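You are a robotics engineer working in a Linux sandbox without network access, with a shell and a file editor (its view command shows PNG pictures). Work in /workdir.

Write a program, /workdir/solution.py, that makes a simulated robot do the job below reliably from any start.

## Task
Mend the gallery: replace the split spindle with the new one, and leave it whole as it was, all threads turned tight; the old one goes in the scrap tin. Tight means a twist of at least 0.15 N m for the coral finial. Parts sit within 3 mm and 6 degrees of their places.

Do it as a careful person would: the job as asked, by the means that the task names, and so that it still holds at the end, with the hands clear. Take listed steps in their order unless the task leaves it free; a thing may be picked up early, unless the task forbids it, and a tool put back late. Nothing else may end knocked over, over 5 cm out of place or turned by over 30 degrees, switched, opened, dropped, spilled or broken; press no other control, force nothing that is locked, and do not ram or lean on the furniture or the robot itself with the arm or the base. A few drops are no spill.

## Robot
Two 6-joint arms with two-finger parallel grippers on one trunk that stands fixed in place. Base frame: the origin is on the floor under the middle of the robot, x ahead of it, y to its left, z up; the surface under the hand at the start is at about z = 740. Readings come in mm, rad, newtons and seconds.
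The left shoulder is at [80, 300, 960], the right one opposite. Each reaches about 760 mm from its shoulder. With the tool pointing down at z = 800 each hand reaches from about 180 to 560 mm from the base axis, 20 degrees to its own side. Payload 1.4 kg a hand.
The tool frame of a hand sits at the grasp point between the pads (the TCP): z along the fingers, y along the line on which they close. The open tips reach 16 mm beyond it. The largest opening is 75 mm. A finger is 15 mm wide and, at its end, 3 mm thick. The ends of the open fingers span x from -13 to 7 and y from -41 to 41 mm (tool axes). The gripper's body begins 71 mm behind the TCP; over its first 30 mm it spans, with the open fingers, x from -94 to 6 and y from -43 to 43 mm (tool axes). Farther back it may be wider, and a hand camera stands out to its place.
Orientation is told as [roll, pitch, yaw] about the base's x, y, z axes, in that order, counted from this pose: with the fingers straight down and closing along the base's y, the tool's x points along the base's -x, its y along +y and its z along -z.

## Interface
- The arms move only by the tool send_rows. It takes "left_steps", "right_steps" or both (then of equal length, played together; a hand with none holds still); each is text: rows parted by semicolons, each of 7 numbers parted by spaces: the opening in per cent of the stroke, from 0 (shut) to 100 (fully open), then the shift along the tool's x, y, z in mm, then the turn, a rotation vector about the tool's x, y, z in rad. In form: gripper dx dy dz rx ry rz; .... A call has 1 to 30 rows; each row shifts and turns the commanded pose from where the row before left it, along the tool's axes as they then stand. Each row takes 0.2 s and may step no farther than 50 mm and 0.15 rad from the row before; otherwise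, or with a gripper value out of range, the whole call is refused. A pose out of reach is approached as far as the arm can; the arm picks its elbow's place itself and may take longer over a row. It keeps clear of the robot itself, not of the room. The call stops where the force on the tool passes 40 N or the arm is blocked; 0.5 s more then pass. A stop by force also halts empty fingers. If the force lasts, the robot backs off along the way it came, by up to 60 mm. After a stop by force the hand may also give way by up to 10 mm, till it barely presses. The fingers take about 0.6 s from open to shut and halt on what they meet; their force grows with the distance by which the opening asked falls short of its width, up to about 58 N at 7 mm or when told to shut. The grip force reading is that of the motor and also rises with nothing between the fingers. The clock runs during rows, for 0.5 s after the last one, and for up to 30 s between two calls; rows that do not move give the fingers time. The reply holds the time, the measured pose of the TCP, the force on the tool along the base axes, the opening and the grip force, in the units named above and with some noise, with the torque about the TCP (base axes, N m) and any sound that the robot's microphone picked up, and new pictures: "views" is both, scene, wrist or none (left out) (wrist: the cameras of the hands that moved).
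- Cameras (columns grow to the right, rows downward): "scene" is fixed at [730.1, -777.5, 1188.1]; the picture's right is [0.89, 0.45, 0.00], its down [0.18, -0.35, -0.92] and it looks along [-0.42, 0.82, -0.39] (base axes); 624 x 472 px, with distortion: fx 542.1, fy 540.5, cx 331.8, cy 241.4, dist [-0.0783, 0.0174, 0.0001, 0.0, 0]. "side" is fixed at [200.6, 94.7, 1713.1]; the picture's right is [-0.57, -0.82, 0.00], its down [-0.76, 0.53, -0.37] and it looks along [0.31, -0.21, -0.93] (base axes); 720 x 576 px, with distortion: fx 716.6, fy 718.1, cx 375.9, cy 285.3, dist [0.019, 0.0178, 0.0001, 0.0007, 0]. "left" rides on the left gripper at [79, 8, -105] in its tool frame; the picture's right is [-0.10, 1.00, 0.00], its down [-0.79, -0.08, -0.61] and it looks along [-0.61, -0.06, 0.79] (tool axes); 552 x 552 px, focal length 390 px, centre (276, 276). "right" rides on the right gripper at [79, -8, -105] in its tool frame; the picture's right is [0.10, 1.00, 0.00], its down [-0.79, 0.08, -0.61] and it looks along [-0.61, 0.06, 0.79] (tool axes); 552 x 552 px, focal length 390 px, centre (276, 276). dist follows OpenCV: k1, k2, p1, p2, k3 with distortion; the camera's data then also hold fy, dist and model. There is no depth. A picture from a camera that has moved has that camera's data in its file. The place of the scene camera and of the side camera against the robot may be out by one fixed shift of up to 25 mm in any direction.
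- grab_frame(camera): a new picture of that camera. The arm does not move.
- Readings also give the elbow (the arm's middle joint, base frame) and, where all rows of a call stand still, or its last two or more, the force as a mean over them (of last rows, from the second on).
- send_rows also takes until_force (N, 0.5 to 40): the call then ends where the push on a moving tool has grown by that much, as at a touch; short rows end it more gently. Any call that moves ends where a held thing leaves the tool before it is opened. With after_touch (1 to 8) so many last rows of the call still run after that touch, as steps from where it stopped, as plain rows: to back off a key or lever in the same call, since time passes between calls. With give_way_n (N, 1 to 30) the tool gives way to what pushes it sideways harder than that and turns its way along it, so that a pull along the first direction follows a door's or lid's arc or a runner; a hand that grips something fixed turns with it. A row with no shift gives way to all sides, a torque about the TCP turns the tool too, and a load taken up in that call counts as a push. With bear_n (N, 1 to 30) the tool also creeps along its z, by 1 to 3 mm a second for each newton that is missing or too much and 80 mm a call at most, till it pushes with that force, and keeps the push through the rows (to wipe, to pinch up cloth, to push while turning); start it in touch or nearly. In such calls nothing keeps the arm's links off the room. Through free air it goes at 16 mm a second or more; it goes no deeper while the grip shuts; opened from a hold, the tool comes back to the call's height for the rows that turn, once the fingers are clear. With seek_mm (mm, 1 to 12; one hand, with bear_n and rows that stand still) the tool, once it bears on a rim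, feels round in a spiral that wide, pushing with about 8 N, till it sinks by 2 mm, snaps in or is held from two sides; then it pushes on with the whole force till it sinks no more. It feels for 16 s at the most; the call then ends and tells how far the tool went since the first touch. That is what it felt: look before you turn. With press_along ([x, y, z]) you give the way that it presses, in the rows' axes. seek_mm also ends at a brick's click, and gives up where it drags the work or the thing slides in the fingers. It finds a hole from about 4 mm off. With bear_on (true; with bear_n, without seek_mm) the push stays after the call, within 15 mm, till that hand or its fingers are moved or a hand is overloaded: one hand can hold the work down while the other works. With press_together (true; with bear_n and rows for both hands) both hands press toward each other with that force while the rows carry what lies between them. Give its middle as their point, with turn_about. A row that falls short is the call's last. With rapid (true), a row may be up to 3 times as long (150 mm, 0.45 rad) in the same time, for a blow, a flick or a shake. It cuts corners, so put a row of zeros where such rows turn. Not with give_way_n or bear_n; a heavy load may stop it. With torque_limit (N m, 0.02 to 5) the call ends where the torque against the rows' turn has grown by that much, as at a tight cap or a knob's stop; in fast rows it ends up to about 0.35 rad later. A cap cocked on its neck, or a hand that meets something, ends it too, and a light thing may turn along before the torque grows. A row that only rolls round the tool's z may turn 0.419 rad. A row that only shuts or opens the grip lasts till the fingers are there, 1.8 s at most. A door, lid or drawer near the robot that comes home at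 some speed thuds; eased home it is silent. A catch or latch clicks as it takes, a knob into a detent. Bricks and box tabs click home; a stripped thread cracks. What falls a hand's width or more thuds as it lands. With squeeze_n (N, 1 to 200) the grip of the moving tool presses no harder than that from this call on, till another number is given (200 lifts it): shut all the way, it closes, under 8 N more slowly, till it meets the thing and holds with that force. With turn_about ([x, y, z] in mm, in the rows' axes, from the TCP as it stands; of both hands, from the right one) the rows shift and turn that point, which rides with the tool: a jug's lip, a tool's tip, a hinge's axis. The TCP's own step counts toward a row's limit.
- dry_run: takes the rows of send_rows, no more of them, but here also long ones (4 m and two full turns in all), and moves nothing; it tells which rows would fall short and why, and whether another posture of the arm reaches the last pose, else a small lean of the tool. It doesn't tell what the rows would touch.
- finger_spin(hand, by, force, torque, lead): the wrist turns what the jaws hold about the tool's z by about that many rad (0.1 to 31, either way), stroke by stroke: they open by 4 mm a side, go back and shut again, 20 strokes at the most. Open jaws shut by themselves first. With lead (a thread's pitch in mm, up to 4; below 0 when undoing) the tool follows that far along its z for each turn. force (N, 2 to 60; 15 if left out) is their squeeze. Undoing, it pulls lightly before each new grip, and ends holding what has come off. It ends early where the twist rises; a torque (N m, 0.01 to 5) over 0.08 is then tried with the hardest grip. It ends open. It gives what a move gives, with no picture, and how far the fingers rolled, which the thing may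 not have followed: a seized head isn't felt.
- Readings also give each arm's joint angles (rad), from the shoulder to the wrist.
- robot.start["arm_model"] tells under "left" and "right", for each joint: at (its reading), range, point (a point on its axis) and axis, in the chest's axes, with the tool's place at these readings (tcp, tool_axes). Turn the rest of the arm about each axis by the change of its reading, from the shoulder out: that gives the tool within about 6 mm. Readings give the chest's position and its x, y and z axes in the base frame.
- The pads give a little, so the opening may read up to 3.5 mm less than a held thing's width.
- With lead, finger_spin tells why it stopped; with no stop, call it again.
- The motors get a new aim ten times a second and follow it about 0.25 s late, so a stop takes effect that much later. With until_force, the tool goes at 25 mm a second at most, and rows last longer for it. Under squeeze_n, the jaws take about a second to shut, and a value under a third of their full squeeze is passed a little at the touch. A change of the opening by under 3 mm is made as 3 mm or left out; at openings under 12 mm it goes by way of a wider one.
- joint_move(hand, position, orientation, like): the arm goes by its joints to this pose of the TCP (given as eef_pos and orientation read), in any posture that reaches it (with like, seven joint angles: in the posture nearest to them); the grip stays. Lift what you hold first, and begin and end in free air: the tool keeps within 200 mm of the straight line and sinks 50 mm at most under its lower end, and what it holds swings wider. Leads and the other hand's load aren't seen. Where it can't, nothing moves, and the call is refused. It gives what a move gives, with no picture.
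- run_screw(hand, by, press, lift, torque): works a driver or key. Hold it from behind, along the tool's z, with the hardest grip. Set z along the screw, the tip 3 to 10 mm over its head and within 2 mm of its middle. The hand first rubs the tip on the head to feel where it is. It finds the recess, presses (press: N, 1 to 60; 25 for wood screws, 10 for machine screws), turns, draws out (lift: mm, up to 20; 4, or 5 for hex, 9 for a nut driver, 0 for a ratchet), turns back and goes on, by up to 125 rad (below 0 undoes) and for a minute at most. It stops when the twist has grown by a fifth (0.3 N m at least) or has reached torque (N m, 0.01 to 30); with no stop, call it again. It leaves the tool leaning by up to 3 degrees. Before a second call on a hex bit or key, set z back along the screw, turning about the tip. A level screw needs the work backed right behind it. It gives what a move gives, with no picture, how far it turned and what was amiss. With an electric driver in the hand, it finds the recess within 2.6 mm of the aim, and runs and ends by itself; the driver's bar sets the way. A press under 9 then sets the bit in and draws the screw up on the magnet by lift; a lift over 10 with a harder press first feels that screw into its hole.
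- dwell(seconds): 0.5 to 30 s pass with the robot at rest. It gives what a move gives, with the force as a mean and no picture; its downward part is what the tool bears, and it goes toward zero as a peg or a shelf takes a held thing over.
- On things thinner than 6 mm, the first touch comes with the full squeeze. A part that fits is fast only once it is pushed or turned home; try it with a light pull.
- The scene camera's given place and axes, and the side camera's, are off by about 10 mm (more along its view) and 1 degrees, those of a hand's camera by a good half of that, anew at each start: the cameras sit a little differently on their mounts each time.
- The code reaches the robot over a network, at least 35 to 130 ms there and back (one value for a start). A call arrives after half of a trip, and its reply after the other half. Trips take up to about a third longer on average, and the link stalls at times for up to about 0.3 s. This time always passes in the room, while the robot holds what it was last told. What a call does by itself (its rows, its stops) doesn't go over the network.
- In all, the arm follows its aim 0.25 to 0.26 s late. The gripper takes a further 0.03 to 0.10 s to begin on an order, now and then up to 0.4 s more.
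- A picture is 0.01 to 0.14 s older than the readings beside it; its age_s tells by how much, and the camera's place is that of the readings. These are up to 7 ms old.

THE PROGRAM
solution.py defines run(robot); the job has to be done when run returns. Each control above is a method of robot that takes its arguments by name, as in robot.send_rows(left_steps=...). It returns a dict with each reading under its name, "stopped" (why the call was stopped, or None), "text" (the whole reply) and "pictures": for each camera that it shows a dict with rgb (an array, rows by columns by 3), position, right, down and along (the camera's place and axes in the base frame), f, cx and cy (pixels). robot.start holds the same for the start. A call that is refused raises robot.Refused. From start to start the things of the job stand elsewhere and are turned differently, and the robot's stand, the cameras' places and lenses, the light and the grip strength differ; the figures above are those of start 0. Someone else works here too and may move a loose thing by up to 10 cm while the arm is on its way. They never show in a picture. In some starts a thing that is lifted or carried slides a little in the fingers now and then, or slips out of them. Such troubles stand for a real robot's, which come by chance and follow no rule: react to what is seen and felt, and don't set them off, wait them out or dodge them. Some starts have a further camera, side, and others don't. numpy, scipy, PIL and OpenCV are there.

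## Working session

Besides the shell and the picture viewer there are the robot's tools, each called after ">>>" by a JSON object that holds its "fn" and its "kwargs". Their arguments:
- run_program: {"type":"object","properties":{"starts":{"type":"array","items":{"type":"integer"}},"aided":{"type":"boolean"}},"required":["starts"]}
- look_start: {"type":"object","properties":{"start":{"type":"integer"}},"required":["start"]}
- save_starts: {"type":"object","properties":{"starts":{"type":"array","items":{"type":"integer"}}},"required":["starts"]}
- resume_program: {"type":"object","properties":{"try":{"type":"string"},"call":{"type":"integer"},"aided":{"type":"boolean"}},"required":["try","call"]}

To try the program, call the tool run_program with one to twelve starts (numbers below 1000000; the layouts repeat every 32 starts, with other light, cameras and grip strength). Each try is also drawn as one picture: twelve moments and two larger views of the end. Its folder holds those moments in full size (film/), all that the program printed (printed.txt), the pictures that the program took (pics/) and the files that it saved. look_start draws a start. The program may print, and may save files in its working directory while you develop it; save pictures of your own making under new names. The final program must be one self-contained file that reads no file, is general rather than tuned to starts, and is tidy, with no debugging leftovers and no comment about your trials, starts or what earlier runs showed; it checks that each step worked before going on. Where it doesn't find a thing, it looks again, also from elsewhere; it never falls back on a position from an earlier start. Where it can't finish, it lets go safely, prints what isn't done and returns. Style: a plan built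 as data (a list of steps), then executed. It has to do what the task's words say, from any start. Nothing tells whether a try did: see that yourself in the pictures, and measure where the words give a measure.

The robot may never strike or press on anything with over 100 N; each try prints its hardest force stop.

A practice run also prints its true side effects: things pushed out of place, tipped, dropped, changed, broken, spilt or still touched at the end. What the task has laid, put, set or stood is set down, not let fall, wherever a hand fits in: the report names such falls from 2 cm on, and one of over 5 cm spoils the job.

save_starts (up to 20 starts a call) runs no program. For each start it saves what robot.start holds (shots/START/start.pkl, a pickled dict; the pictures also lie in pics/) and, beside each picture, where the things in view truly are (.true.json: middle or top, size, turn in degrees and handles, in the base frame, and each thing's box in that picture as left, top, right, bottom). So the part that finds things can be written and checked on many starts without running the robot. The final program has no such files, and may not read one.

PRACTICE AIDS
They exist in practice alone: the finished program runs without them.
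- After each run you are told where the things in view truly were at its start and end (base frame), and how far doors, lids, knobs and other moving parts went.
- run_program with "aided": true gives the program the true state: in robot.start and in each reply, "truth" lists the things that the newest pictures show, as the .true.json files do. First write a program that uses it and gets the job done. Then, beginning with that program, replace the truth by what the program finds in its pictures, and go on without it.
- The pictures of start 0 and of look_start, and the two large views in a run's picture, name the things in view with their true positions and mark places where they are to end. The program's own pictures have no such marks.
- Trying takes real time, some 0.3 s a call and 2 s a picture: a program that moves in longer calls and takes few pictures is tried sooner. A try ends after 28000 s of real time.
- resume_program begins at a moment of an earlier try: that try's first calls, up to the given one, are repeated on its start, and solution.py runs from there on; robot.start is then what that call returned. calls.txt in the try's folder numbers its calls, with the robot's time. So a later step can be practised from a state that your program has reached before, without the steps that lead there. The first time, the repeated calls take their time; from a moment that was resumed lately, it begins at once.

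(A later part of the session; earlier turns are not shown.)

>>> {"fn": "run_program", "kwargs": {"starts": [96,97,99,100,132], "aided": true}}

```text
start 96: the program ran to its end; ended at 328 s after 204 calls; force stops 0; side effects: none; picture: runs/014_start96/film.png
truly, at the start (base frame, mm): spindle middle [508.0, -70.0, 822.0], turned -90.0 degrees; spindle middle [488.0, -425.0, 796.0], turned -90.0 degrees; spindle middle [508.0, -160.0, 822.0], turned -90.0 degrees; spindle middle [508.0, -205.0, 822.0], turned -90.0 degrees; spindle middle [508.0, -250.0, 822.0], turned -90.0 degrees; gallery rail middle [508.0, -160.0, 859.0], turned -90.0 degrees; oak capping strip middle [508.0, -160.0, 870.0], turned -90.0 degrees; brass collar middle [508.0, -20.0, 878.0], turned -90.0 degrees; brass collar middle [508.0, -300.0, 878.0], turned -90.0 degrees; coral finial middle [508.0, -20.0, 899.0], turned -90.0 degrees; coral finial middle [508.0, -300.0, 899.0], turned -90.0 degrees; split spindle middle [508.0, -115.0, 822.0], turned -90.0 degrees; scrap tray top [528.0, 140.0, 756.0], turned -90.0 degrees; repair work board middle [443.0, -160.0, 753.0], turned -90.0 degrees; dresser gallery middle [473.0, -160.0, 822.0], turned -90.0 degrees; scrap tin middle [528.0, 140.0, 764.0], turned -90.0 degrees
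truly, at the end (base frame, mm): spindle middle [508.0, -70.0, 822.0], turned -90.0 degrees; spindle middle [488.0, -425.0, 796.0], turned -90.0 degrees; spindle middle [509.0, -160.0, 822.0], turned -90.0 degrees; spindle middle [509.0, -205.0, 822.0], turned -90.0 degrees; spindle middle [509.0, -250.0, 822.0], turned -90.0 degrees; gallery rail middle [509.0, -160.0, 859.0], turned -90.0 degrees; oak capping strip middle [509.0, -160.0, 870.0], turned -90.0 degrees; brass collar middle [508.0, -20.0, 878.0], turned -90.0 degrees; brass collar middle [509.0, -300.0, 878.0], turned -90.0 degrees; coral finial middle [508.0, -20.0, 899.0], turned -90.0 degrees; coral finial middle [509.0, -300.0, 899.0], turned 127.0 degrees; split spindle middle [508.0, -115.0, 822.0], turned -90.0 degrees; scrap tray top [528.0, 140.0, 756.0], turned -90.0 degrees; dresser gallery middle [474.0, -160.0, 822.0], turned -90.0 degrees; repair work board middle [443.0, -160.0, 753.0], turned -90.0 degrees; gallery leaflet middle [729.0, -181.0, 873.0], turned -90.0 degrees

start 97: the program ran to its end; ended at 393 s after 231 calls; force stops 0; side effects: none; picture: runs/014_start97/film.png
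truly, at the start (base frame, mm): spindle middle [338.0, 239.0, 822.0], turned -45.0 degrees; spindle middle [575.0, -26.0, 796.0], turned -45.0 degrees; spindle middle [402.0, 175.0, 822.0], turned -45.0 degrees; spindle middle [433.0, 144.0, 822.0], turned -45.0 degrees; spindle middle [465.0, 112.0, 822.0], turned -45.0 degrees; gallery rail middle [402.0, 175.0, 859.0], turned -45.0 degrees; oak capping strip middle [402.0, 175.0, 870.0], turned -45.0 degrees; brass collar middle [303.0, 274.0, 878.0], turned -45.0 degrees; brass collar middle [501.0, 76.0, 878.0], turned -45.0 degrees; coral finial middle [303.0, 274.0, 899.0], turned -45.0 degrees; coral finial middle [501.0, 76.0, 899.0], turned -45.0 degrees; split spindle middle [370.0, 207.0, 822.0], turned -45.0 degrees; scrap tray top [204.0, 402.0, 756.0], turned -45.0 degrees; gallery leaflet middle [545.0, 358.0, 873.0], turned -47.0 degrees; dresser gallery middle [377.0, 151.0, 822.0], turned -45.0 degrees; repair work board middle [356.0, 129.0, 753.0], turned -45.0 degrees
truly, at the end (base frame, mm): spindle middle [339.0, 238.0, 822.0], turned -45.0 degrees; spindle middle [575.0, -26.0, 796.0], turned -45.0 degrees; spindle middle [402.0, 174.0, 822.0], turned -45.0 degrees; spindle middle [434.0, 142.0, 822.0], turned -45.0 degrees; spindle middle [465.0, 110.0, 822.0], turned -45.0 degrees; gallery rail middle [402.0, 174.0, 859.0], turned -45.0 degrees; oak capping strip middle [402.0, 174.0, 870.0], turned -45.0 degrees; brass collar middle [304.0, 273.0, 878.0], turned -45.0 degrees; brass collar middle [500.0, 74.0, 878.0], turned -45.0 degrees; coral finial middle [304.0, 273.0, 899.0], turned -45.0 degrees; coral finial middle [501.0, 74.0, 899.0], turned -94.0 degrees; split spindle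 middle [371.0, 206.0, 822.0], turned -45.0 degrees; scrap tray top [204.0, 402.0, 756.0], turned -45.0 degrees; dresser gallery middle [377.0, 149.0, 822.0], turned -45.0 degrees; repair work board middle [356.0, 129.0, 753.0], turned -45.0 degrees; gallery leaflet middle [545.0, 358.0, 873.0], turned -47.0 degrees

start 99: the program ran to its end; ended at 399 s after 238 calls; force stops 0; side effects: none; picture: runs/014_start99/film.png
truly, at the start (base frame, mm): spindle middle [408.0, 80.0, 822.0], turned -90.0 degrees; spindle middle [388.0, -275.0, 796.0], turned -90.0 degrees; spindle middle [408.0, -10.0, 822.0], turned -90.0 degrees; spindle middle [408.0, -55.0, 822.0], turned -90.0 degrees; spindle middle [408.0, -100.0, 822.0], turned -90.0 degrees; gallery rail middle [408.0, -10.0, 859.0], turned -90.0 degrees; oak capping strip middle [408.0, -10.0, 870.0], turned -90.0 degrees; brass collar middle [408.0, 130.0, 878.0], turned -90.0 degrees; brass collar middle [408.0, -150.0, 878.0], turned -90.0 degrees; coral finial middle [408.0, 130.0, 899.0], turned -90.0 degrees; coral finial middle [408.0, -150.0, 899.0], turned -90.0 degrees; split spindle middle [408.0, 35.0, 822.0], turned -90.0 degrees; scrap tray top [428.0, 290.0, 756.0], turned -90.0 degrees; scrap tin middle [428.0, 290.0, 764.0], turned -90.0 degrees; paint-spattered t-shirt middle [675.0, 364.0, 780.0], its own corners (two of the hem, then the upper outer ends) [[557.0, 373.0, 742.0], [686.0, 383.0, 741.0], [573.0, 258.0, 741.0], [602.0, 433.0, 741.0]], the middle of its top edge [808.0, 338.0, 746.0], 13% lying open; duster middle [672.0, -363.0, 758.0], its own corners [[732.0, -334.0, 741.0], [807.0, -405.0, 751.0], [599.0, -459.0, 741.0], [590.0, -247.0, 741.0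]], 27% lying open
truly, at the end (base frame, mm): spindle middle [408.0, 80.0, 822.0], turned -90.0 degrees; spindle middle [388.0, -275.0, 796.0], turned -90.0 degrees; spindle middle [408.0, -10.0, 822.0], turned -90.0 degrees; spindle middle [408.0, -55.0, 822.0], turned -90.0 degrees; spindle middle [409.0, -100.0, 822.0], turned -90.0 degrees; gallery rail middle [409.0, -10.0, 859.0], turned -90.0 degrees; oak capping strip middle [409.0, -10.0, 870.0], turned -90.0 degrees; brass collar middle [408.0, 130.0, 878.0], turned -90.0 degrees; brass collar middle [408.0, -150.0, 878.0], turned -90.0 degrees; coral finial middle [408.0, 130.0, 899.0], turned -90.0 degrees; coral finial middle [409.0, -150.0, 899.0], turned 164.0 degrees; split spindle middle [408.0, 35.0, 822.0], turned -90.0 degrees; scrap tray top [428.0, 290.0, 756.0], turned -90.0 degrees; dresser gallery middle [374.0, -10.0, 822.0], turned -90.0 degrees; repair work board middle [343.0, -10.0, 753.0], turned -90.0 degrees; gallery leaflet middle [655.0, -2.0, 873.0], turned -94.0 degrees

start 100: the program ran to its end; ended at 31 s after 12 calls; force stops 0; side effects: none; picture: runs/014_start100/film.png
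truly, at the start (base frame, mm): spindle middle [373.0, 204.0, 822.0], turned -45.0 degrees; spindle middle [610.0, -62.0, 796.0], turned -45.0 degrees; spindle middle [437.0, 140.0, 822.0], turned -45.0 degrees; spindle middle [469.0, 108.0, 822.0], turned -45.0 degrees; spindle middle [501.0, 76.0, 822.0], turned -45.0 degrees; gallery rail middle [437.0, 140.0, 859.0], turned -45.0 degrees; oak capping strip middle [437.0, 140.0, 870.0], turned -45.0 degrees; brass collar middle [338.0, 239.0, 878.0], turned -45.0 degrees; brass collar middle [536.0, 41.0, 878.0], turned -45.0 degrees; coral finial middle [338.0, 239.0, 899.0], turned -45.0 degrees; coral finial middle [536.0, 41.0, 899.0], turned -45.0 degrees; split spindle middle [405.0, 172.0, 822.0], turned -45.0 degrees; scrap tray top [239.0, 366.0, 756.0], turned -45.0 degrees; gallery leaflet middle [582.0, 327.0, 873.0], turned -44.0 degrees; scrap tin middle [239.0, 366.0, 764.0], turned -45.0 degrees; dresser gallery middle [412.0, 115.0, 822.0], turned -45.0 degrees
truly, at the end (base frame, mm): spindle middle [373.0, 204.0, 822.0], turned -45.0 degrees; spindle middle [610.0, -62.0, 796.0], turned -45.0 degrees; spindle middle [437.0, 140.0, 822.0], turned -45.0 degrees; spindle middle [469.0, 108.0, 822.0], turned -45.0 degrees; spindle middle [501.0, 76.0, 822.0], turned -45.0 degrees; gallery rail middle [437.0, 140.0, 859.0], turned -45.0 degrees; oak capping strip middle [437.0, 140.0, 870.0], turned -45.0 degrees; brass collar middle [338.0, 239.0, 878.0], turned -45.0 degrees; brass collar middle [536.0, 41.0, 878.0], turned -45.0 degrees; coral finial middle [338.0, 239.0, 899.0], turned -45.0 degrees; coral finial middle [536.0, 41.0, 899.0], turned -45.0 degrees; split spindle middle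 [405.0, 172.0, 822.0], turned -45.0 degrees; scrap tray top [239.0, 366.0, 756.0], turned -45.0 degrees; dresser gallery middle [412.0, 115.0, 822.0], turned -45.0 degrees; repair work board middle [391.0, 94.0, 753.0], turned -45.0 degrees; gallery leaflet middle [582.0, 327.0, 873.0], turned -44.0 degrees
EXC Trouble('the right finial is not where it should be')

start 132: the program ran to its end; ended at 111 s after 66 calls; force stops 0; side effects: none; picture: runs/014_start132/film.png
truly, at the start (base frame, mm): spindle middle [373.0, 204.0, 822.0], turned -45.0 degrees; spindle middle [610.0, -62.0, 796.0], turned -45.0 degrees; spindle middle [437.0, 140.0, 822.0], turned -45.0 degrees; spindle middle [469.0, 108.0, 822.0], turned -45.0 degrees; spindle middle [501.0, 76.0, 822.0], turned -45.0 degrees; gallery rail middle [437.0, 140.0, 859.0], turned -45.0 degrees; oak capping strip middle [437.0, 140.0, 870.0], turned -45.0 degrees; brass collar middle [338.0, 239.0, 878.0], turned -45.0 degrees; brass collar middle [536.0, 41.0, 878.0], turned -45.0 degrees; coral finial middle [338.0, 239.0, 899.0], turned -45.0 degrees; coral finial middle [536.0, 41.0, 899.0], turned -45.0 degrees; split spindle middle [405.0, 172.0, 822.0], turned -45.0 degrees; scrap tray top [239.0, 366.0, 756.0], turned -45.0 degrees; gallery leaflet middle [582.0, 327.0, 873.0], turned -44.0 degrees; scrap tin middle [239.0, 366.0, 764.0], turned -45.0 degrees; dresser gallery middle [412.0, 115.0, 822.0], turned -45.0 degrees
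truly, at the end (base frame, mm): spindle middle [373.0, 204.0, 822.0], turned -45.0 degrees; spindle middle [610.0, -62.0, 796.0], turned -45.0 degrees; spindle middle [437.0, 140.0, 822.0], turned -45.0 degrees; spindle middle [469.0, 108.0, 822.0], turned -45.0 degrees; spindle middle [501.0, 76.0, 822.0], turned -45.0 degrees; gallery rail middle [437.0, 140.0, 859.0], turned -45.0 degrees; oak capping strip middle [437.0, 140.0, 870.0], turned -45.0 degrees; brass collar middle [338.0, 239.0, 878.0], turned -45.0 degrees; brass collar middle [536.0, 41.0, 878.0], turned -45.0 degrees; coral finial middle [338.0, 239.0, 899.0], turned -45.0 degrees; coral finial middle [536.0, 41.0, 902.0], turned -164.0 degrees; split spindle middle [405.0, 172.0, 822.0], turned -45.0 degrees; scrap tray top [239.0, 366.0, 756.0], turned -45.0 degrees; dresser gallery middle [412.0, 115.0, 822.0], turned -45.0 degrees; repair work board middle [391.0, 94.0, 753.0], turned -45.0 degrees; gallery leaflet middle [582.0, 327.0, 873.0], turned -44.0 degrees
EXC Trouble('the right finial is not on its stud')
```

```bash
cd /workdir && wc -l src/*.py dev/*.py && ls runs | tail -20
```

```text
   208 src/a_geometry.py
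    97 src/b_things.py
   176 src/c_vision.py
   351 src/d_arm.py
   507 src/e_job.py
    17 dev/dry.py
     6 dev/ed.py
    34 dev/exp1.py
    36 dev/fric.py
    38 dev/fric2.py
     7 dev/full.py
    36 dev/geo.py
    40 dev/kin.py
    28 dev/mock.py
    21 dev/model.py
    22 dev/plot.py
    33 dev/probe.py
    21 dev/rect.py
    10 dev/t1.py
    11 dev/t10.py
    29 dev/t11.py
    26 dev/t12.py
     4 dev/t13.py
     9 dev/t14.py
    28 dev/t15.py
     6 dev/t16.py
    10 dev/t17.py
    20 dev/t2.py
    24 dev/t3.py
     7 dev/t4.py
    28 dev/t5.py
    40 dev/t6.py
    16 dev/t7.py
    26 dev/t8.py
    28 dev/t9.py
   182 dev/vis.py
    83 dev/wrap.py
  2265 total
008_start3
009_start3
010_start100
010_start103
010_start104
010_start96
010_start97
010_start99
011_start128
011_start145
011_start150
012_start128
012_start145
012_start150
013_start128
014_start100
014_start132
014_start96
014_start97
014_start99
```

```bash
cd /workdir && cat src/a_geometry.py src/b_things.py
```

```text
"""Replace the split spindle of the dresser gallery and put the gallery together again.

Lengths are in mm. Poses are 4x4 matrices in the gallery frame: its origin lies on the work
board under the middle spindle, x runs along the rail to the right, y away from the robot, z up.
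Each arm learns where it truly is in that frame by fitting the outlines of the things to the
pictures of its hand camera.
"""
from dataclasses import dataclass

import cv2
import numpy as np
from numpy.linalg import inv, norm
from scipy.spatial import ConvexHull
from scipy.spatial.transform import Rotation


class Trouble(Exception):
    """A step has not worked."""


# ---------------------------------------------------------------- poses

SAME = np.eye(4)
DOWN = np.diag([-1.0, 1.0, -1.0, 1.0])


def twist(x):
    """The poses for shifts and rotation vectors, six numbers each."""
    x = np.array(x, float)
    pose = np.tile(SAME, x.shape[:-1] + (1, 1))
    turns = Rotation.from_rotvec(x[..., 3:].reshape(-1, 3)).as_matrix()
    pose[..., :3, :3] = turns.reshape(x.shape[:-1] + (3, 3))
    pose[..., :3, 3] = x[..., :3]
    return pose


def untwist(pose):
    turns = Rotation.from_matrix(pose[..., :3, :3].reshape(-1, 3, 3)).as_rotvec()
    return np.concatenate([pose[..., :3, 3], turns.reshape(pose.shape[:-2] + (3,))], -1)


def shift(x=0, y=0, z=0):
    return twist(np.stack(np.broadcast_arrays(x, y, z, 0, 0, 0), -1))


def turn(x=0, y=0, z=0):
    """A turn by a rotation vector in degrees."""
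    return twist(np.radians(np.stack(np.broadcast_arrays(0, 0, 0, x, y, z), -1)))


def carry(pose, points):
    """The points, given in the pose's own frame, as they lie in the outer frame."""
    points = np.asarray(points, float)
    offset = pose[..., :3, 3] if points.ndim == 1 else pose[..., None, :3, 3]
    return points @ np.swapaxes(pose[..., :3, :3], -1, -2) + offset


def unit(v):
    return v / np.maximum(norm(v, axis=-1, keepdims=True), 1e-9)


def spread(mm, degrees):
    """The covariance of a pose with these standard deviations."""
    return np.diag(np.r_[np.ones(3) * mm, np.ones(3) * np.radians(degrees)] ** 2)


def lean(pose):
    """The angle between the pose's z and the vertical, in degrees."""
    return np.degrees(np.arccos(np.clip(pose[..., 2, 2], -1, 1)))


# ---------------------------------------------------------------- solids
# outline() gives rows of: point, tangent, outward direction, and 1 for a crease between two faces.
# hit() gives how far each ray runs before it meets the solid, gap() how far points lie outside it.

class Hull:
    """A convex solid."""

    def __init__(self, corners, paint):
        self.paint = paint
        corners = np.array(corners, float)
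        hull = ConvexHull(corners)
        normals = hull.equations[:, :3]
        self.planes = np.unique(hull.equations.round(6), axis=0)
        self.low, self.high = corners.min(0), corners.max(0)
        self.edges = [(*corners[np.delete(hull.simplices[i], k)], normals[i], normals[j])
                      for i, near in enumerate(hull.neighbors) for k, j in enumerate(near)
                      if i < j and normals[i] @ normals[j] < 0.9999]

    def outline(self, eye, pitch):
        rows = [np.zeros((0, 10))]
        for a, b, n, m in self.edges:
            f, g = n @ unit(eye - a), m @ unit(eye - a)
            crease = min(f, g) > 0
            if max(f, g) <= 0 or crease and (n @ m > 0.3 or min(f, g) < 0.1):
                continue
            count = max(1, int(norm(b - a) / pitch / (2 if norm(b - a) > 100 else 1)))
            outward = n + m if crease else n * abs(g) + m * abs(f)
            rows.append(np.c_[a + np.outer((np.arange(count) + 0.5) / count, b - a),
                              np.tile(np.r_[unit(b - a), unit(outward), crease], (count, 1))])
        return np.vstack(rows)

    def hit(self, eye, rays):
        slope = rays @ self.planes[:, :3].T
        t = -(self.planes @ np.r_[eye, 1]) / np.where(abs(slope) < 1e-9, 1e-9, slope)
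        near = np.where(slope <= -1e-9, t, -np.inf).max(1)
        far = np.where(slope > -1e-9, t, np.inf).min(1)
        return np.where((near < far) & (near > 0), near, np.inf)

    def gap(self, points):
        return (points @ self.planes[:, :3].T + self.planes[:, 3]).max(-1)


def box(xs, ys, zs, paint):
    return Hull([(x, y, z) for x in xs for y in ys for z in zs], paint)


class Lathe:
    """A solid turned about its z, from a profile of (radius, height) that runs upward."""

    def __init__(self, profile, paint):
        self.paint = paint
        self.profile = np.array([(0, profile[0][1]), *profile, (0, profile[-1][1])], float)
        along = unit(np.diff(self.profile, axis=0))
        self.normals = np.c_[along[:, 1], -along[:, 0]]
        radius = self.profile[:, 0].max()
        self.low = np.array([-radius, -radius, profile[0][1]])
        self.high = np.array([radius, radius, profile[-1][1]])

    def outline(self, eye, pitch):
        away, bearing = np.hypot(*eye[:2]) + 1e-9, np.arctan2(eye[1], eye[0])

        def spun(section, angles):
            r, z = np.atleast_2d(section).T
            angles = angles + bearing
            return np.column_stack(np.broadcast_arrays(r * np.cos(angles), r * np.sin(angles), z))

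        rows = [np.zeros((0, 10))]
        for a, b, n in zip(self.profile, self.profile[1:], self.normals):
            level, count = n @ (a - [0, eye[2]]), round(norm(b - a) / pitch)
            if count and abs(level) < abs(n[0]) * away:
                line = a + np.outer((np.arange(count) + 0.5) / count, b - a)
                for side in (1, -1):
                    angles = np.full(count, side * np.arccos(level / (n[0] * away)))
                    rows.append(np.c_[spun(line, angles), spun(unit(b - a), angles),
                                      spun(n, angles), np.zeros(count)])
        for a, n, m in zip(self.profile[1:], self.normals, self.normals[1:]):
            if n[0] * m[1] > n[1] * m[0]:
                count = max(8, int(2 * np.pi * a[0] / pitch))
                angles = (np.arange(count) + 0.5) * 2 * np.pi / count
                ring, below, above = spun(a, angles), spun(n, angles), spun(m, angles)
                f, g = ((eye - ring) * below).sum(1), ((eye - ring) * above).sum(1)
                outward = unit(below * abs(g)[:, None] + above * abs(f)[:, None])
                rows.append(np.c_[ring, spun([1, 0], angles + np.pi / 2), outward,
                                  np.zeros(count)][f * g < 0])
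        return np.vstack(rows)

    def hit(self, eye, rays):
        starts, ends = self.profile[:-1], self.profile[1:]
        low, high = np.minimum(starts, ends).T - 0.01, np.maximum(starts, ends).T + 0.01
        nr, nz = self.normals.T
        u, w = (self.normals * starts).sum(1) - nz * eye[2], -np.outer(rays[:, 2], nz)
        dd = (rays[:, :2] ** 2).sum(1, keepdims=True)
        de, ee = rays[:, :2] @ eye[:2, None], eye[:2] @ eye[:2]
        a, b, c = nr ** 2 * dd - w * w, nr ** 2 * de - u * w, nr ** 2 * ee - u * u
        a = np.where(abs(a) < 1e-12, 1e-12, a)
        square = b * b - a * c
        t = (np.multiply.outer([1, -1], np.sqrt(np.maximum(square, 0))) - b) / a
        r, z = np.sqrt(np.maximum(dd * t * t + 2 * de * t + ee, 0)), eye[2] + t * rays[:, 2:]
        met = (square > -1e-6) & (t > 0) & (r > low[0]) & (r < high[0]) & (z > low[1]) & (z < high[1])
        return np.where(met, t, np.inf).min((0, 2))

    def gap(self, points):
        r, z = norm(points[:, :2], axis=1), points[:, 2]
        radius = np.interp(z, self.profile[1:-1, 1], self.profile[1:-1, 0])
        return np.maximum(r - radius, np.maximum(self.low[2] - z, z - self.high[2]))


def moved(pose, shapes):
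    """Shapes are pairs of a solid and its pose."""
    return [(solid, pose @ own) for solid, own in shapes]


def cast(shapes, rays):
    """For rays from the origin: how far they run, and the index of the shape that they meet."""
    depth, which = np.full(len(rays), np.inf), np.full(len(rays), -1)
    for index, (solid, pose) in enumerate(shapes):
        middle, radius = carry(pose, (solid.low + solid.high) / 2), norm(solid.high - solid.low) / 2
        near = np.flatnonzero(middle @ middle - np.maximum(rays @ middle, 0) ** 2 < radius ** 2 + 1)
        if len(near):
            t = solid.hit(inv(pose)[:3, 3], rays[near] @ pose[:3, :3])
            first = t < depth[near]
            depth[near[first]], which[near[first]] = t[first], index
    return depth, which


def clearance(shapes, poses, balls, enough=30.0):
    """For each pose: how far its balls (x, y, z, radius) stay from the shapes."""
    points = carry(poses, balls[:, :3])
    gaps = np.full(points.shape[:-1], np.inf)
    for solid, pose in shapes:
        reach = abs(pose[:3, :3]) @ (solid.high - solid.low) / 2 + enough + balls[:, 3:]
        near = (abs(points - carry(pose, (solid.low + solid.high) / 2)) < reach).all(-1)
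        if near.any():
            gaps[near] = np.minimum(gaps[near], solid.gap(carry(inv(pose), points[near])))
    return np.minimum((gaps - balls[:, 3]).min(-1), enough)


# ---------------------------------------------------------------- the things of the job

BOARD_HEIGHT = 752
BASE_TOP, POST_TOP, STUD_TOP = 40, 100, 140
POSTS, SOCKETS = (-140, 140), (-90, -45, 0, 45, 90)
RACK_HOLES = [(220, -20), (265, -20), (310, -20), (355, -20), (220, 40), (265, 40), (310, 40)]

POST = Lathe([(11, 0), (11, 12), (7, 16), (10.4, 30), (7, 44), (11, 48), (11, 60)], 'teal')
STUD = Lathe([(3, POST_TOP), (3, STUD_TOP - 1.5), (1.7, STUD_TOP)], 'steel')
TURNING = [(3, 0), (4, 1.5), (4, 10), (7.5, 10), (7.5, 16), (5.2, 19), (8, 34), (8, 46),
           (5.2, 60.7), (7.5, 63.8), (7.5, 70), (4, 70), (4, 78.5), (3, 80)]


@dataclass(eq=False)
class Kind:
    solid: object
    grip_height: float = 0.0    # of the pads over the part's foot; 0: pinched with the very tips
    entry: float = STUD_TOP     # the height at which the foot meets the stud or the socket
    holes: tuple = ()           # along x, as they show on top

    @property
    def round(self):
        return isinstance(self.solid, Lathe)

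    @property
    def width(self):
        return 2 * self.solid.high[1]

    @property
    def headroom(self):
        """How far the open fingers rise to be clear of the part."""
        return self.solid.high[2] - self.grip_height + 22


FINIAL = Kind(Lathe([(8, 0), (8, 2.5), (6.5, 6), (7.9, 13.4), (12.4, 17), (12.4, 26), (4, 34)], 'coral'), 21.5)
COLLAR = Kind(Lathe([(11.7, 0), (11.7, 4.1), (7.8, 7)], 'brass'))
CAP = Kind(Hull([(x * (159.8 - inset), y * (13.9 - inset), z) for x in (1, -1) for y in (1, -1)
                 for inset, z in ((1.4, 0), (0, 1.4), (0, 7.5), (1.4, 8.9))], 'oak'), 7.0, holes=POSTS)
RAIL = Kind(box((-156, 156), (-11, 11), (0, 14), 'teal'), 13.5, holes=POSTS)
SPINDLE = Kind(Lathe(TURNING, 'cream'), 42.0, BASE_TOP)
SPLIT_SPINDLE = Kind(Lathe(TURNING, 'brown'), 42.0, BASE_TOP)
TIN = Kind(box((-65, 65), (-55, 55), (0, 25), 'steel'))
TIN_FLOOR = 4


def hole(radius):
    return Lathe([(radius, 0), (radius, 0.05)], 'dark')


GALLERY = ([(box((-160, 160), (-95, 25), (20, BASE_TOP), 'teal'), SAME)]
           + [(POST, shift(x, 0, BASE_TOP)) for x in POSTS])
BOARD = ([(box((-429.6, 429.6), (-234.5, 104.4), (-12, -0.2), 'wood'), SAME),
          (box((200, 375), (-40, 60), (0, 14), 'wood'), SAME)]
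         + [(box((-5, 5), (-221, -125), (0, 8), 'wood'), shift(x)) for x in (-100, 100)]
         + [(hole(4.25), shift(x, y, 14)) for x, y in RACK_HOLES])
FITTINGS = ([(box((-148.5, 148.5), (-86, 16), (0, 20), 'oak'), SAME)]
            + [(STUD, shift(x)) for x in POSTS]
            + [(box((-7, 7), (-7, 7), (0, 12), 'wood'), shift(x, y))
               for x in (230, 300) for y in (-105, -175)])
SURROUNDS = [(box((-900, 900), (-300, 600), (-200, -12), 'none'), SAME),
             (Hull([(x, y, z) for x in (-300, 300) for y, z in ((120, -12), (180, 270), (400, -12))],
                   'none'), SAME)]

# The robot's slab, pole and shoulders, in its own frame.
TRUNK = ([(box((-150, 174), (-440, 440), (780, 859), 'none'), SAME)]
         + [(Lathe([(38, 850), (38, 1300)], 'none'), shift(x, y)) for x, y in ((0, 0), (80, 300), (80, -300))])

# The hand, in the tool frame. A finger's sections are (z, x of its far edge, thickness).
FINGER = [(15.8, -4.2, 2.8), (9.5, -10.8, 3.1), (-9.35, -25, 6.9), (-35, -40, 17), (-70, -60, 31)]
FINGER_EDGE = 6.5
FINGER_PIECES = {
    side: [Hull([(x, side * y, z) for z, far, thick in sections
                 for x, y in ((FINGER_EDGE, 0), (FINGER_EDGE, thick), (far, 0), (far, 2))], 'hand')
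           for sections in (FINGER[:3], FINGER[2:4], FINGER[3:])] for side in (1, -1)}
PALM = box((-94, 10), (-70, 70), (-130, -50), 'hand')
PAD = (-1, 0, 6)
STROKE = 75


def finger_shapes(opening, pieces=3):
    return [(piece, shift(y=side * opening / 2))
            for side in (1, -1) for piece in FINGER_PIECES[side][:pieces]]


def finger_balls(opening):
    depth, far, thick = np.array(FINGER[::-1]).T
    return np.array([(x, side * (opening / 2 + y), z, 0)
                     for z in (15.8, 9.5, 0, -9, -22, -35, -50) for side in (1, -1)
                     for x in np.linspace(FINGER_EDGE, np.interp(z, depth, far), 2 if z > 5 else 3)
                     for y in (0, np.interp(z, depth, thick))])


HAND_BALLS = np.array([(x, y, -63, 15) for x in (-4, -30, -56, -82) for y in (-48, -24, 0, 24, 48)]
                      + [(-44, 0, -100, 38), (-44, 0, -166, 75)]
                      + [(15, 0, -108, 14), (45, 0, -108, 16), (84, 0, -111, 26)], float)
```

```bash
cd /workdir && cat src/c_vision.py
```

```text
# ---------------------------------------------------------------- seeing

# For each paint, the middle and the width of log(red / green) and log(blue / green).
PAINTS = {
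    'teal': ((-0.65, 0.05), (0.28, 0.17)), 'wood': ((0.16, -0.31), (0.1, 0.15)),
    'oak': ((0.38, -0.55), (0.13, 0.22)), 'coral': ((0.56, -0.3), (0.17, 0.17)),
    'brass': ((0.25, -0.8), (0.15, 0.35)), 'cream': ((0.03, -0.17), (0.09, 0.1)),
    'brown': ((0.3, -0.45), (0.15, 0.2)), 'steel': ((0, 0), (0.1, 0.12)),
    'dark': ((0.2, -0.3), (0.5, 0.5)), 'hand': ((0.02, -0.03), (0.2, 0.2)),
}
SEEN = 0.42    # a thing counts as seen where this share of its outline lies on edges
DARKER_THAN = {'dark': 110, 'hand': 130}


def sample(image, xy):
    grid = xy.reshape(-1, xy.shape[-2], 2).astype(np.float32)
    values = cv2.remap(image, grid, None, cv2.INTER_LINEAR, borderMode=cv2.BORDER_REPLICATE)
    return values.reshape(xy.shape[:-1] + image.shape[2:])


class Fit:
    """A pose in the camera's frame, and how well the picture's edges bear it out."""

    def __init__(self, pose, offset=None, weight=None, matched=()):
        self.pose, self.offset, self.weight = pose, offset, weight
        self.count = len(matched)
        self.share = np.sum(matched) / (self.count + 2)


class View:
    """A picture of a hand camera. Its poses and points are in the camera's frame."""

    def __init__(self, picture):
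        self.rgb, self.focal = picture['rgb'], picture['f']
        self.centre = np.array([picture['cx'], picture['cy']]) - 0.5
        smooth = cv2.GaussianBlur(self.rgb.astype(np.float32), (0, 0), 0.6)
        self.image = smooth @ np.float32([[0.3, 0.59, 0.11], [0.6, -0.6, 0], [-0.3, -0.3, 0.6]]).T
        logs = np.log(cv2.GaussianBlur(smooth, (0, 0), 0.8) + 6)
        self.hue = logs[..., [0, 2]] - logs[..., 1:2]
        gx, gy = cv2.Sobel(self.image, -1, 1, 0) / 8, cv2.Sobel(self.image, -1, 0, 1) / 8
        xx, yy, xy = (gx * gx).sum(2), (gy * gy).sum(2), (gx * gy).sum(2)
        self.maps = {('edge', 0): np.dstack([xx - yy, 2 * xy]) / (xx + yy + 30)[..., None]}

    def map(self, name, blur=0):
        """How much each pixel looks like a paint; for 'edge', the doubled direction of edges."""
        if (name, blur) not in self.maps:
            if blur:
                found = cv2.GaussianBlur(self.map(name), (0, 0), blur)
            else:
                middle, width = np.float32(PAINTS[name])
                found = 1 / (1 + ((((self.hue - middle) / width) ** 2).sum(2) / 2) ** 2)
                if name in DARKER_THAN:
                    found *= np.clip((DARKER_THAN[name] - self.image[..., 0]) / 50, 0, 1)
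            self.maps[name, blur] = found
        return self.maps[name, blur]

    def pixels(self, points):
        return points[..., :2] / np.maximum(points[..., 2:], 1e-3) * self.focal + self.centre

    def rays(self, xy):
        return unit(np.c_[(xy - self.centre) / self.focal, np.ones(len(xy))])

    def shows(self, points):
        return (points[..., 2] > 20) & (abs(self.pixels(points) - self.centre) < self.centre - 5).all(-1)

    def outline(self, shapes, pose, others, pitch=3):
        """Points on the outline of the shapes that neither they nor the others hide."""
        rows, owner = [], []
        for index, (solid, own) in enumerate(shapes):
            eye = inv(pose @ own)[:3, 3]
            away = max(norm(eye - (solid.low + solid.high) / 2), 100)
            found = solid.outline(eye, pitch * away / self.focal)
            rows.append(np.c_[carry(own, found[:, :3]), found[:, 3:6] @ own[:3, :3].T,
                              found[:, 6:9] @ own[:3, :3].T, found[:, 9]])
            owner += [index] * len(found)
        rows = np.vstack(rows)
        shown = self.shows(carry(pose, rows[:, :3]))
        rows, owner = rows[shown], np.array(owner, int)[shown]
        points, away = rows[:, :3], norm(carry(pose, rows[:, :3]), axis=1)
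        xy = self.pixels(carry(pose, points))
        along = unit(self.pixels(carry(pose, points + 0.1 * rows[:, 3:6])) - xy)
        outward = self.pixels(carry(pose, points + 0.1 * rows[:, 6:9])) - xy
        normal = np.c_[along[:, 1], -along[:, 0]]
        normal[(outward * normal).sum(1) < 0] *= -1
        everything = moved(pose, shapes) + others
        inner_depth, inner = cast(everything, self.rays(xy - 1.5 * normal))
        outer_depth, outer = cast(everything, self.rays(xy + 3 * normal))
        paints = np.array([solid.paint for solid, _ in everything] + ['none'])
        seen = (inner == owner) & (inner_depth > away * 0.96 - 4) & (outer_depth > away * 0.94)
        seen &= (outer != owner) | (rows[:, 9] > 0) | (outer_depth > away + 8)
        seen &= (paints[owner] != 'hand') | (paints[outer] != 'hand')
        return points[seen], normal[seen], paints[owner[seen]], paints[outer[seen]]

    def flow(self, frame, points):
        """How the pixels of points, given in the frame, move with a twist of that frame."""
        seen = carry(frame, points)
        slope = np.zeros((len(seen), 2, 3))
        slope[:, 0, 0] = slope[:, 1, 1] = self.focal / seen[:, 2]
        slope[:, :, 2] = -self.focal * seen[:, :2] / seen[:, 2:] ** 2
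        slope = slope @ frame[:3, :3]
        return np.concatenate([slope, np.cross(points[:, None, :], slope)], 2)

    def search(self, shapes, frame, cov, others):
        """The twist of the frame that lays the outline on edges and paints, coarse to fine."""
        random = np.random.default_rng(0)
        outline = self.outline(shapes, frame, others)
        if len(outline[0]) < 8:
            return np.zeros(6)
        some = random.permutation(len(outline[0]))[:300]
        points, normal, paint, behind = (column[some] for column in outline)
        root = np.linalg.cholesky(cov)
        flow = (self.flow(frame, points) @ root).reshape(-1, 2, 6)
        doubled = np.c_[normal[:, 0] ** 2 - normal[:, 1] ** 2, 2 * normal.prod(1)]
        power, modes = np.linalg.eigh(np.einsum('nij,nik->jk', flow, flow) / len(flow))
        reach = np.sqrt(np.maximum(power, 1e-9))
        best, step, tries = np.zeros((1, 6)), np.full(6, 1.2), 1500
        for blur in (8, 4, 4, 2, 2, 1, 1):
            if blur > max(1, reach.max() / 2):
                continue
            offspring = best[random.integers(len(best), size=tries)]
            best = np.vstack([best, offspring + random.normal(size=(tries, 6)) * step @ modes.T])
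            xy = (best @ flow.reshape(-1, 6).T).reshape(len(best), -1, 2)
            xy = np.float32(xy + self.pixels(carry(frame, points)))
            score = (sample(self.map('edge', blur), xy) * np.float32(doubled)).sum(2) * blur ** 0.5
            for name in set(paint):
                own, painted = paint == name, self.map(name, blur / 2)
                across = np.float32(normal[own] * (1.5 + blur / 2))
                score[:, own] += sample(painted, xy[:, own] - across)
                score[:, own] -= sample(painted, xy[:, own] + across) * (behind[own] != name)
            best = best[np.argsort(0.004 * (best ** 2).sum(1) - score.mean(1))[:25]]
            step, tries = np.minimum(0.7, blur / 2 / reach), 600
        return root @ best[0]

    def nearest_edges(self, xy, normal, reach):
        """Where the picture has an edge along each normal, and how clear it is (0 to 1)."""
        steps = np.arange(-reach - 1, reach + 1.01, 0.5)
        lines = xy[:, None] + normal[:, None] * steps[:, None]
        along = np.c_[normal[:, 1], -normal[:, 0]][:, None]
        section = sum(sample(self.image, lines + side * along) for side in (-1, 0, 1)) / 3
        slope = norm(section[:, 2:] - section[:, :-2], axis=2)
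        slope = cv2.GaussianBlur(slope, (5, 1), 1.0, borderType=cv2.BORDER_REPLICATE)
        a, b, c, steps = slope[:, :-2], slope[:, 1:-1], slope[:, 2:], steps[2:-2]
        peaks = np.where((b > a) & (b >= c), b * np.exp(-1.5 * (steps / reach) ** 2), 0)
        best = np.arange(len(xy)), peaks.argmax(1)
        a, b, c, found = a[best], b[best], c[best], peaks[best] > 0
        offset = steps[best[1]] + found * 0.25 * (a - c) / np.minimum(a - 2 * b + c, -1e-6)
        return xy + normal * offset[:, None], found * b * b / (b * b + 25)

    def refine(self, shapes, frame, cov, others, pitch, offset):
        """Draw the outline onto the edges next to it."""
        prior = inv(cov)
        for reach, slack in ((4, 2.0), (3, 1.2), (2.5, 0.8)):
            pose = frame @ twist(offset)
            if reach >= 3:
                points, normal, _, _ = self.outline(shapes, pose, others, pitch)
            if len(points) < 8:
                return Fit(frame)
            edges, clear = self.nearest_edges(self.pixels(carry(pose, points)), normal, reach)
            for _ in range(4):
                placed = carry(twist(offset), points)
                miss = ((edges - self.pixels(carry(frame, placed))) * normal).sum(1)
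                slope = np.einsum('ni,nij->nj', normal, self.flow(frame, placed))
                trust = clear / (1 + (miss / slack) ** 2) ** 2
                weight = slope.T * trust @ slope
                offset = offset + np.linalg.solve(weight + prior, slope.T @ (trust * miss) - prior @ offset)
        return Fit(frame @ twist(offset), offset, weight, (abs(miss) < 1) & (clear > 0.3))

    def fit(self, shapes, frame, cov, others, pitch=3, breadth=1.0):
        """Fit shapes that ride on a frame whose pose is known to within the covariance."""
        near = self.refine(shapes, frame, cov, others, pitch, np.zeros(6))
        if near.share > 0.82:
            return near
        offset = self.search(shapes, frame, cov * breadth ** 2, others)
        return max(near, self.refine(shapes, frame, cov, others, pitch, offset), key=lambda fit: fit.share)
```

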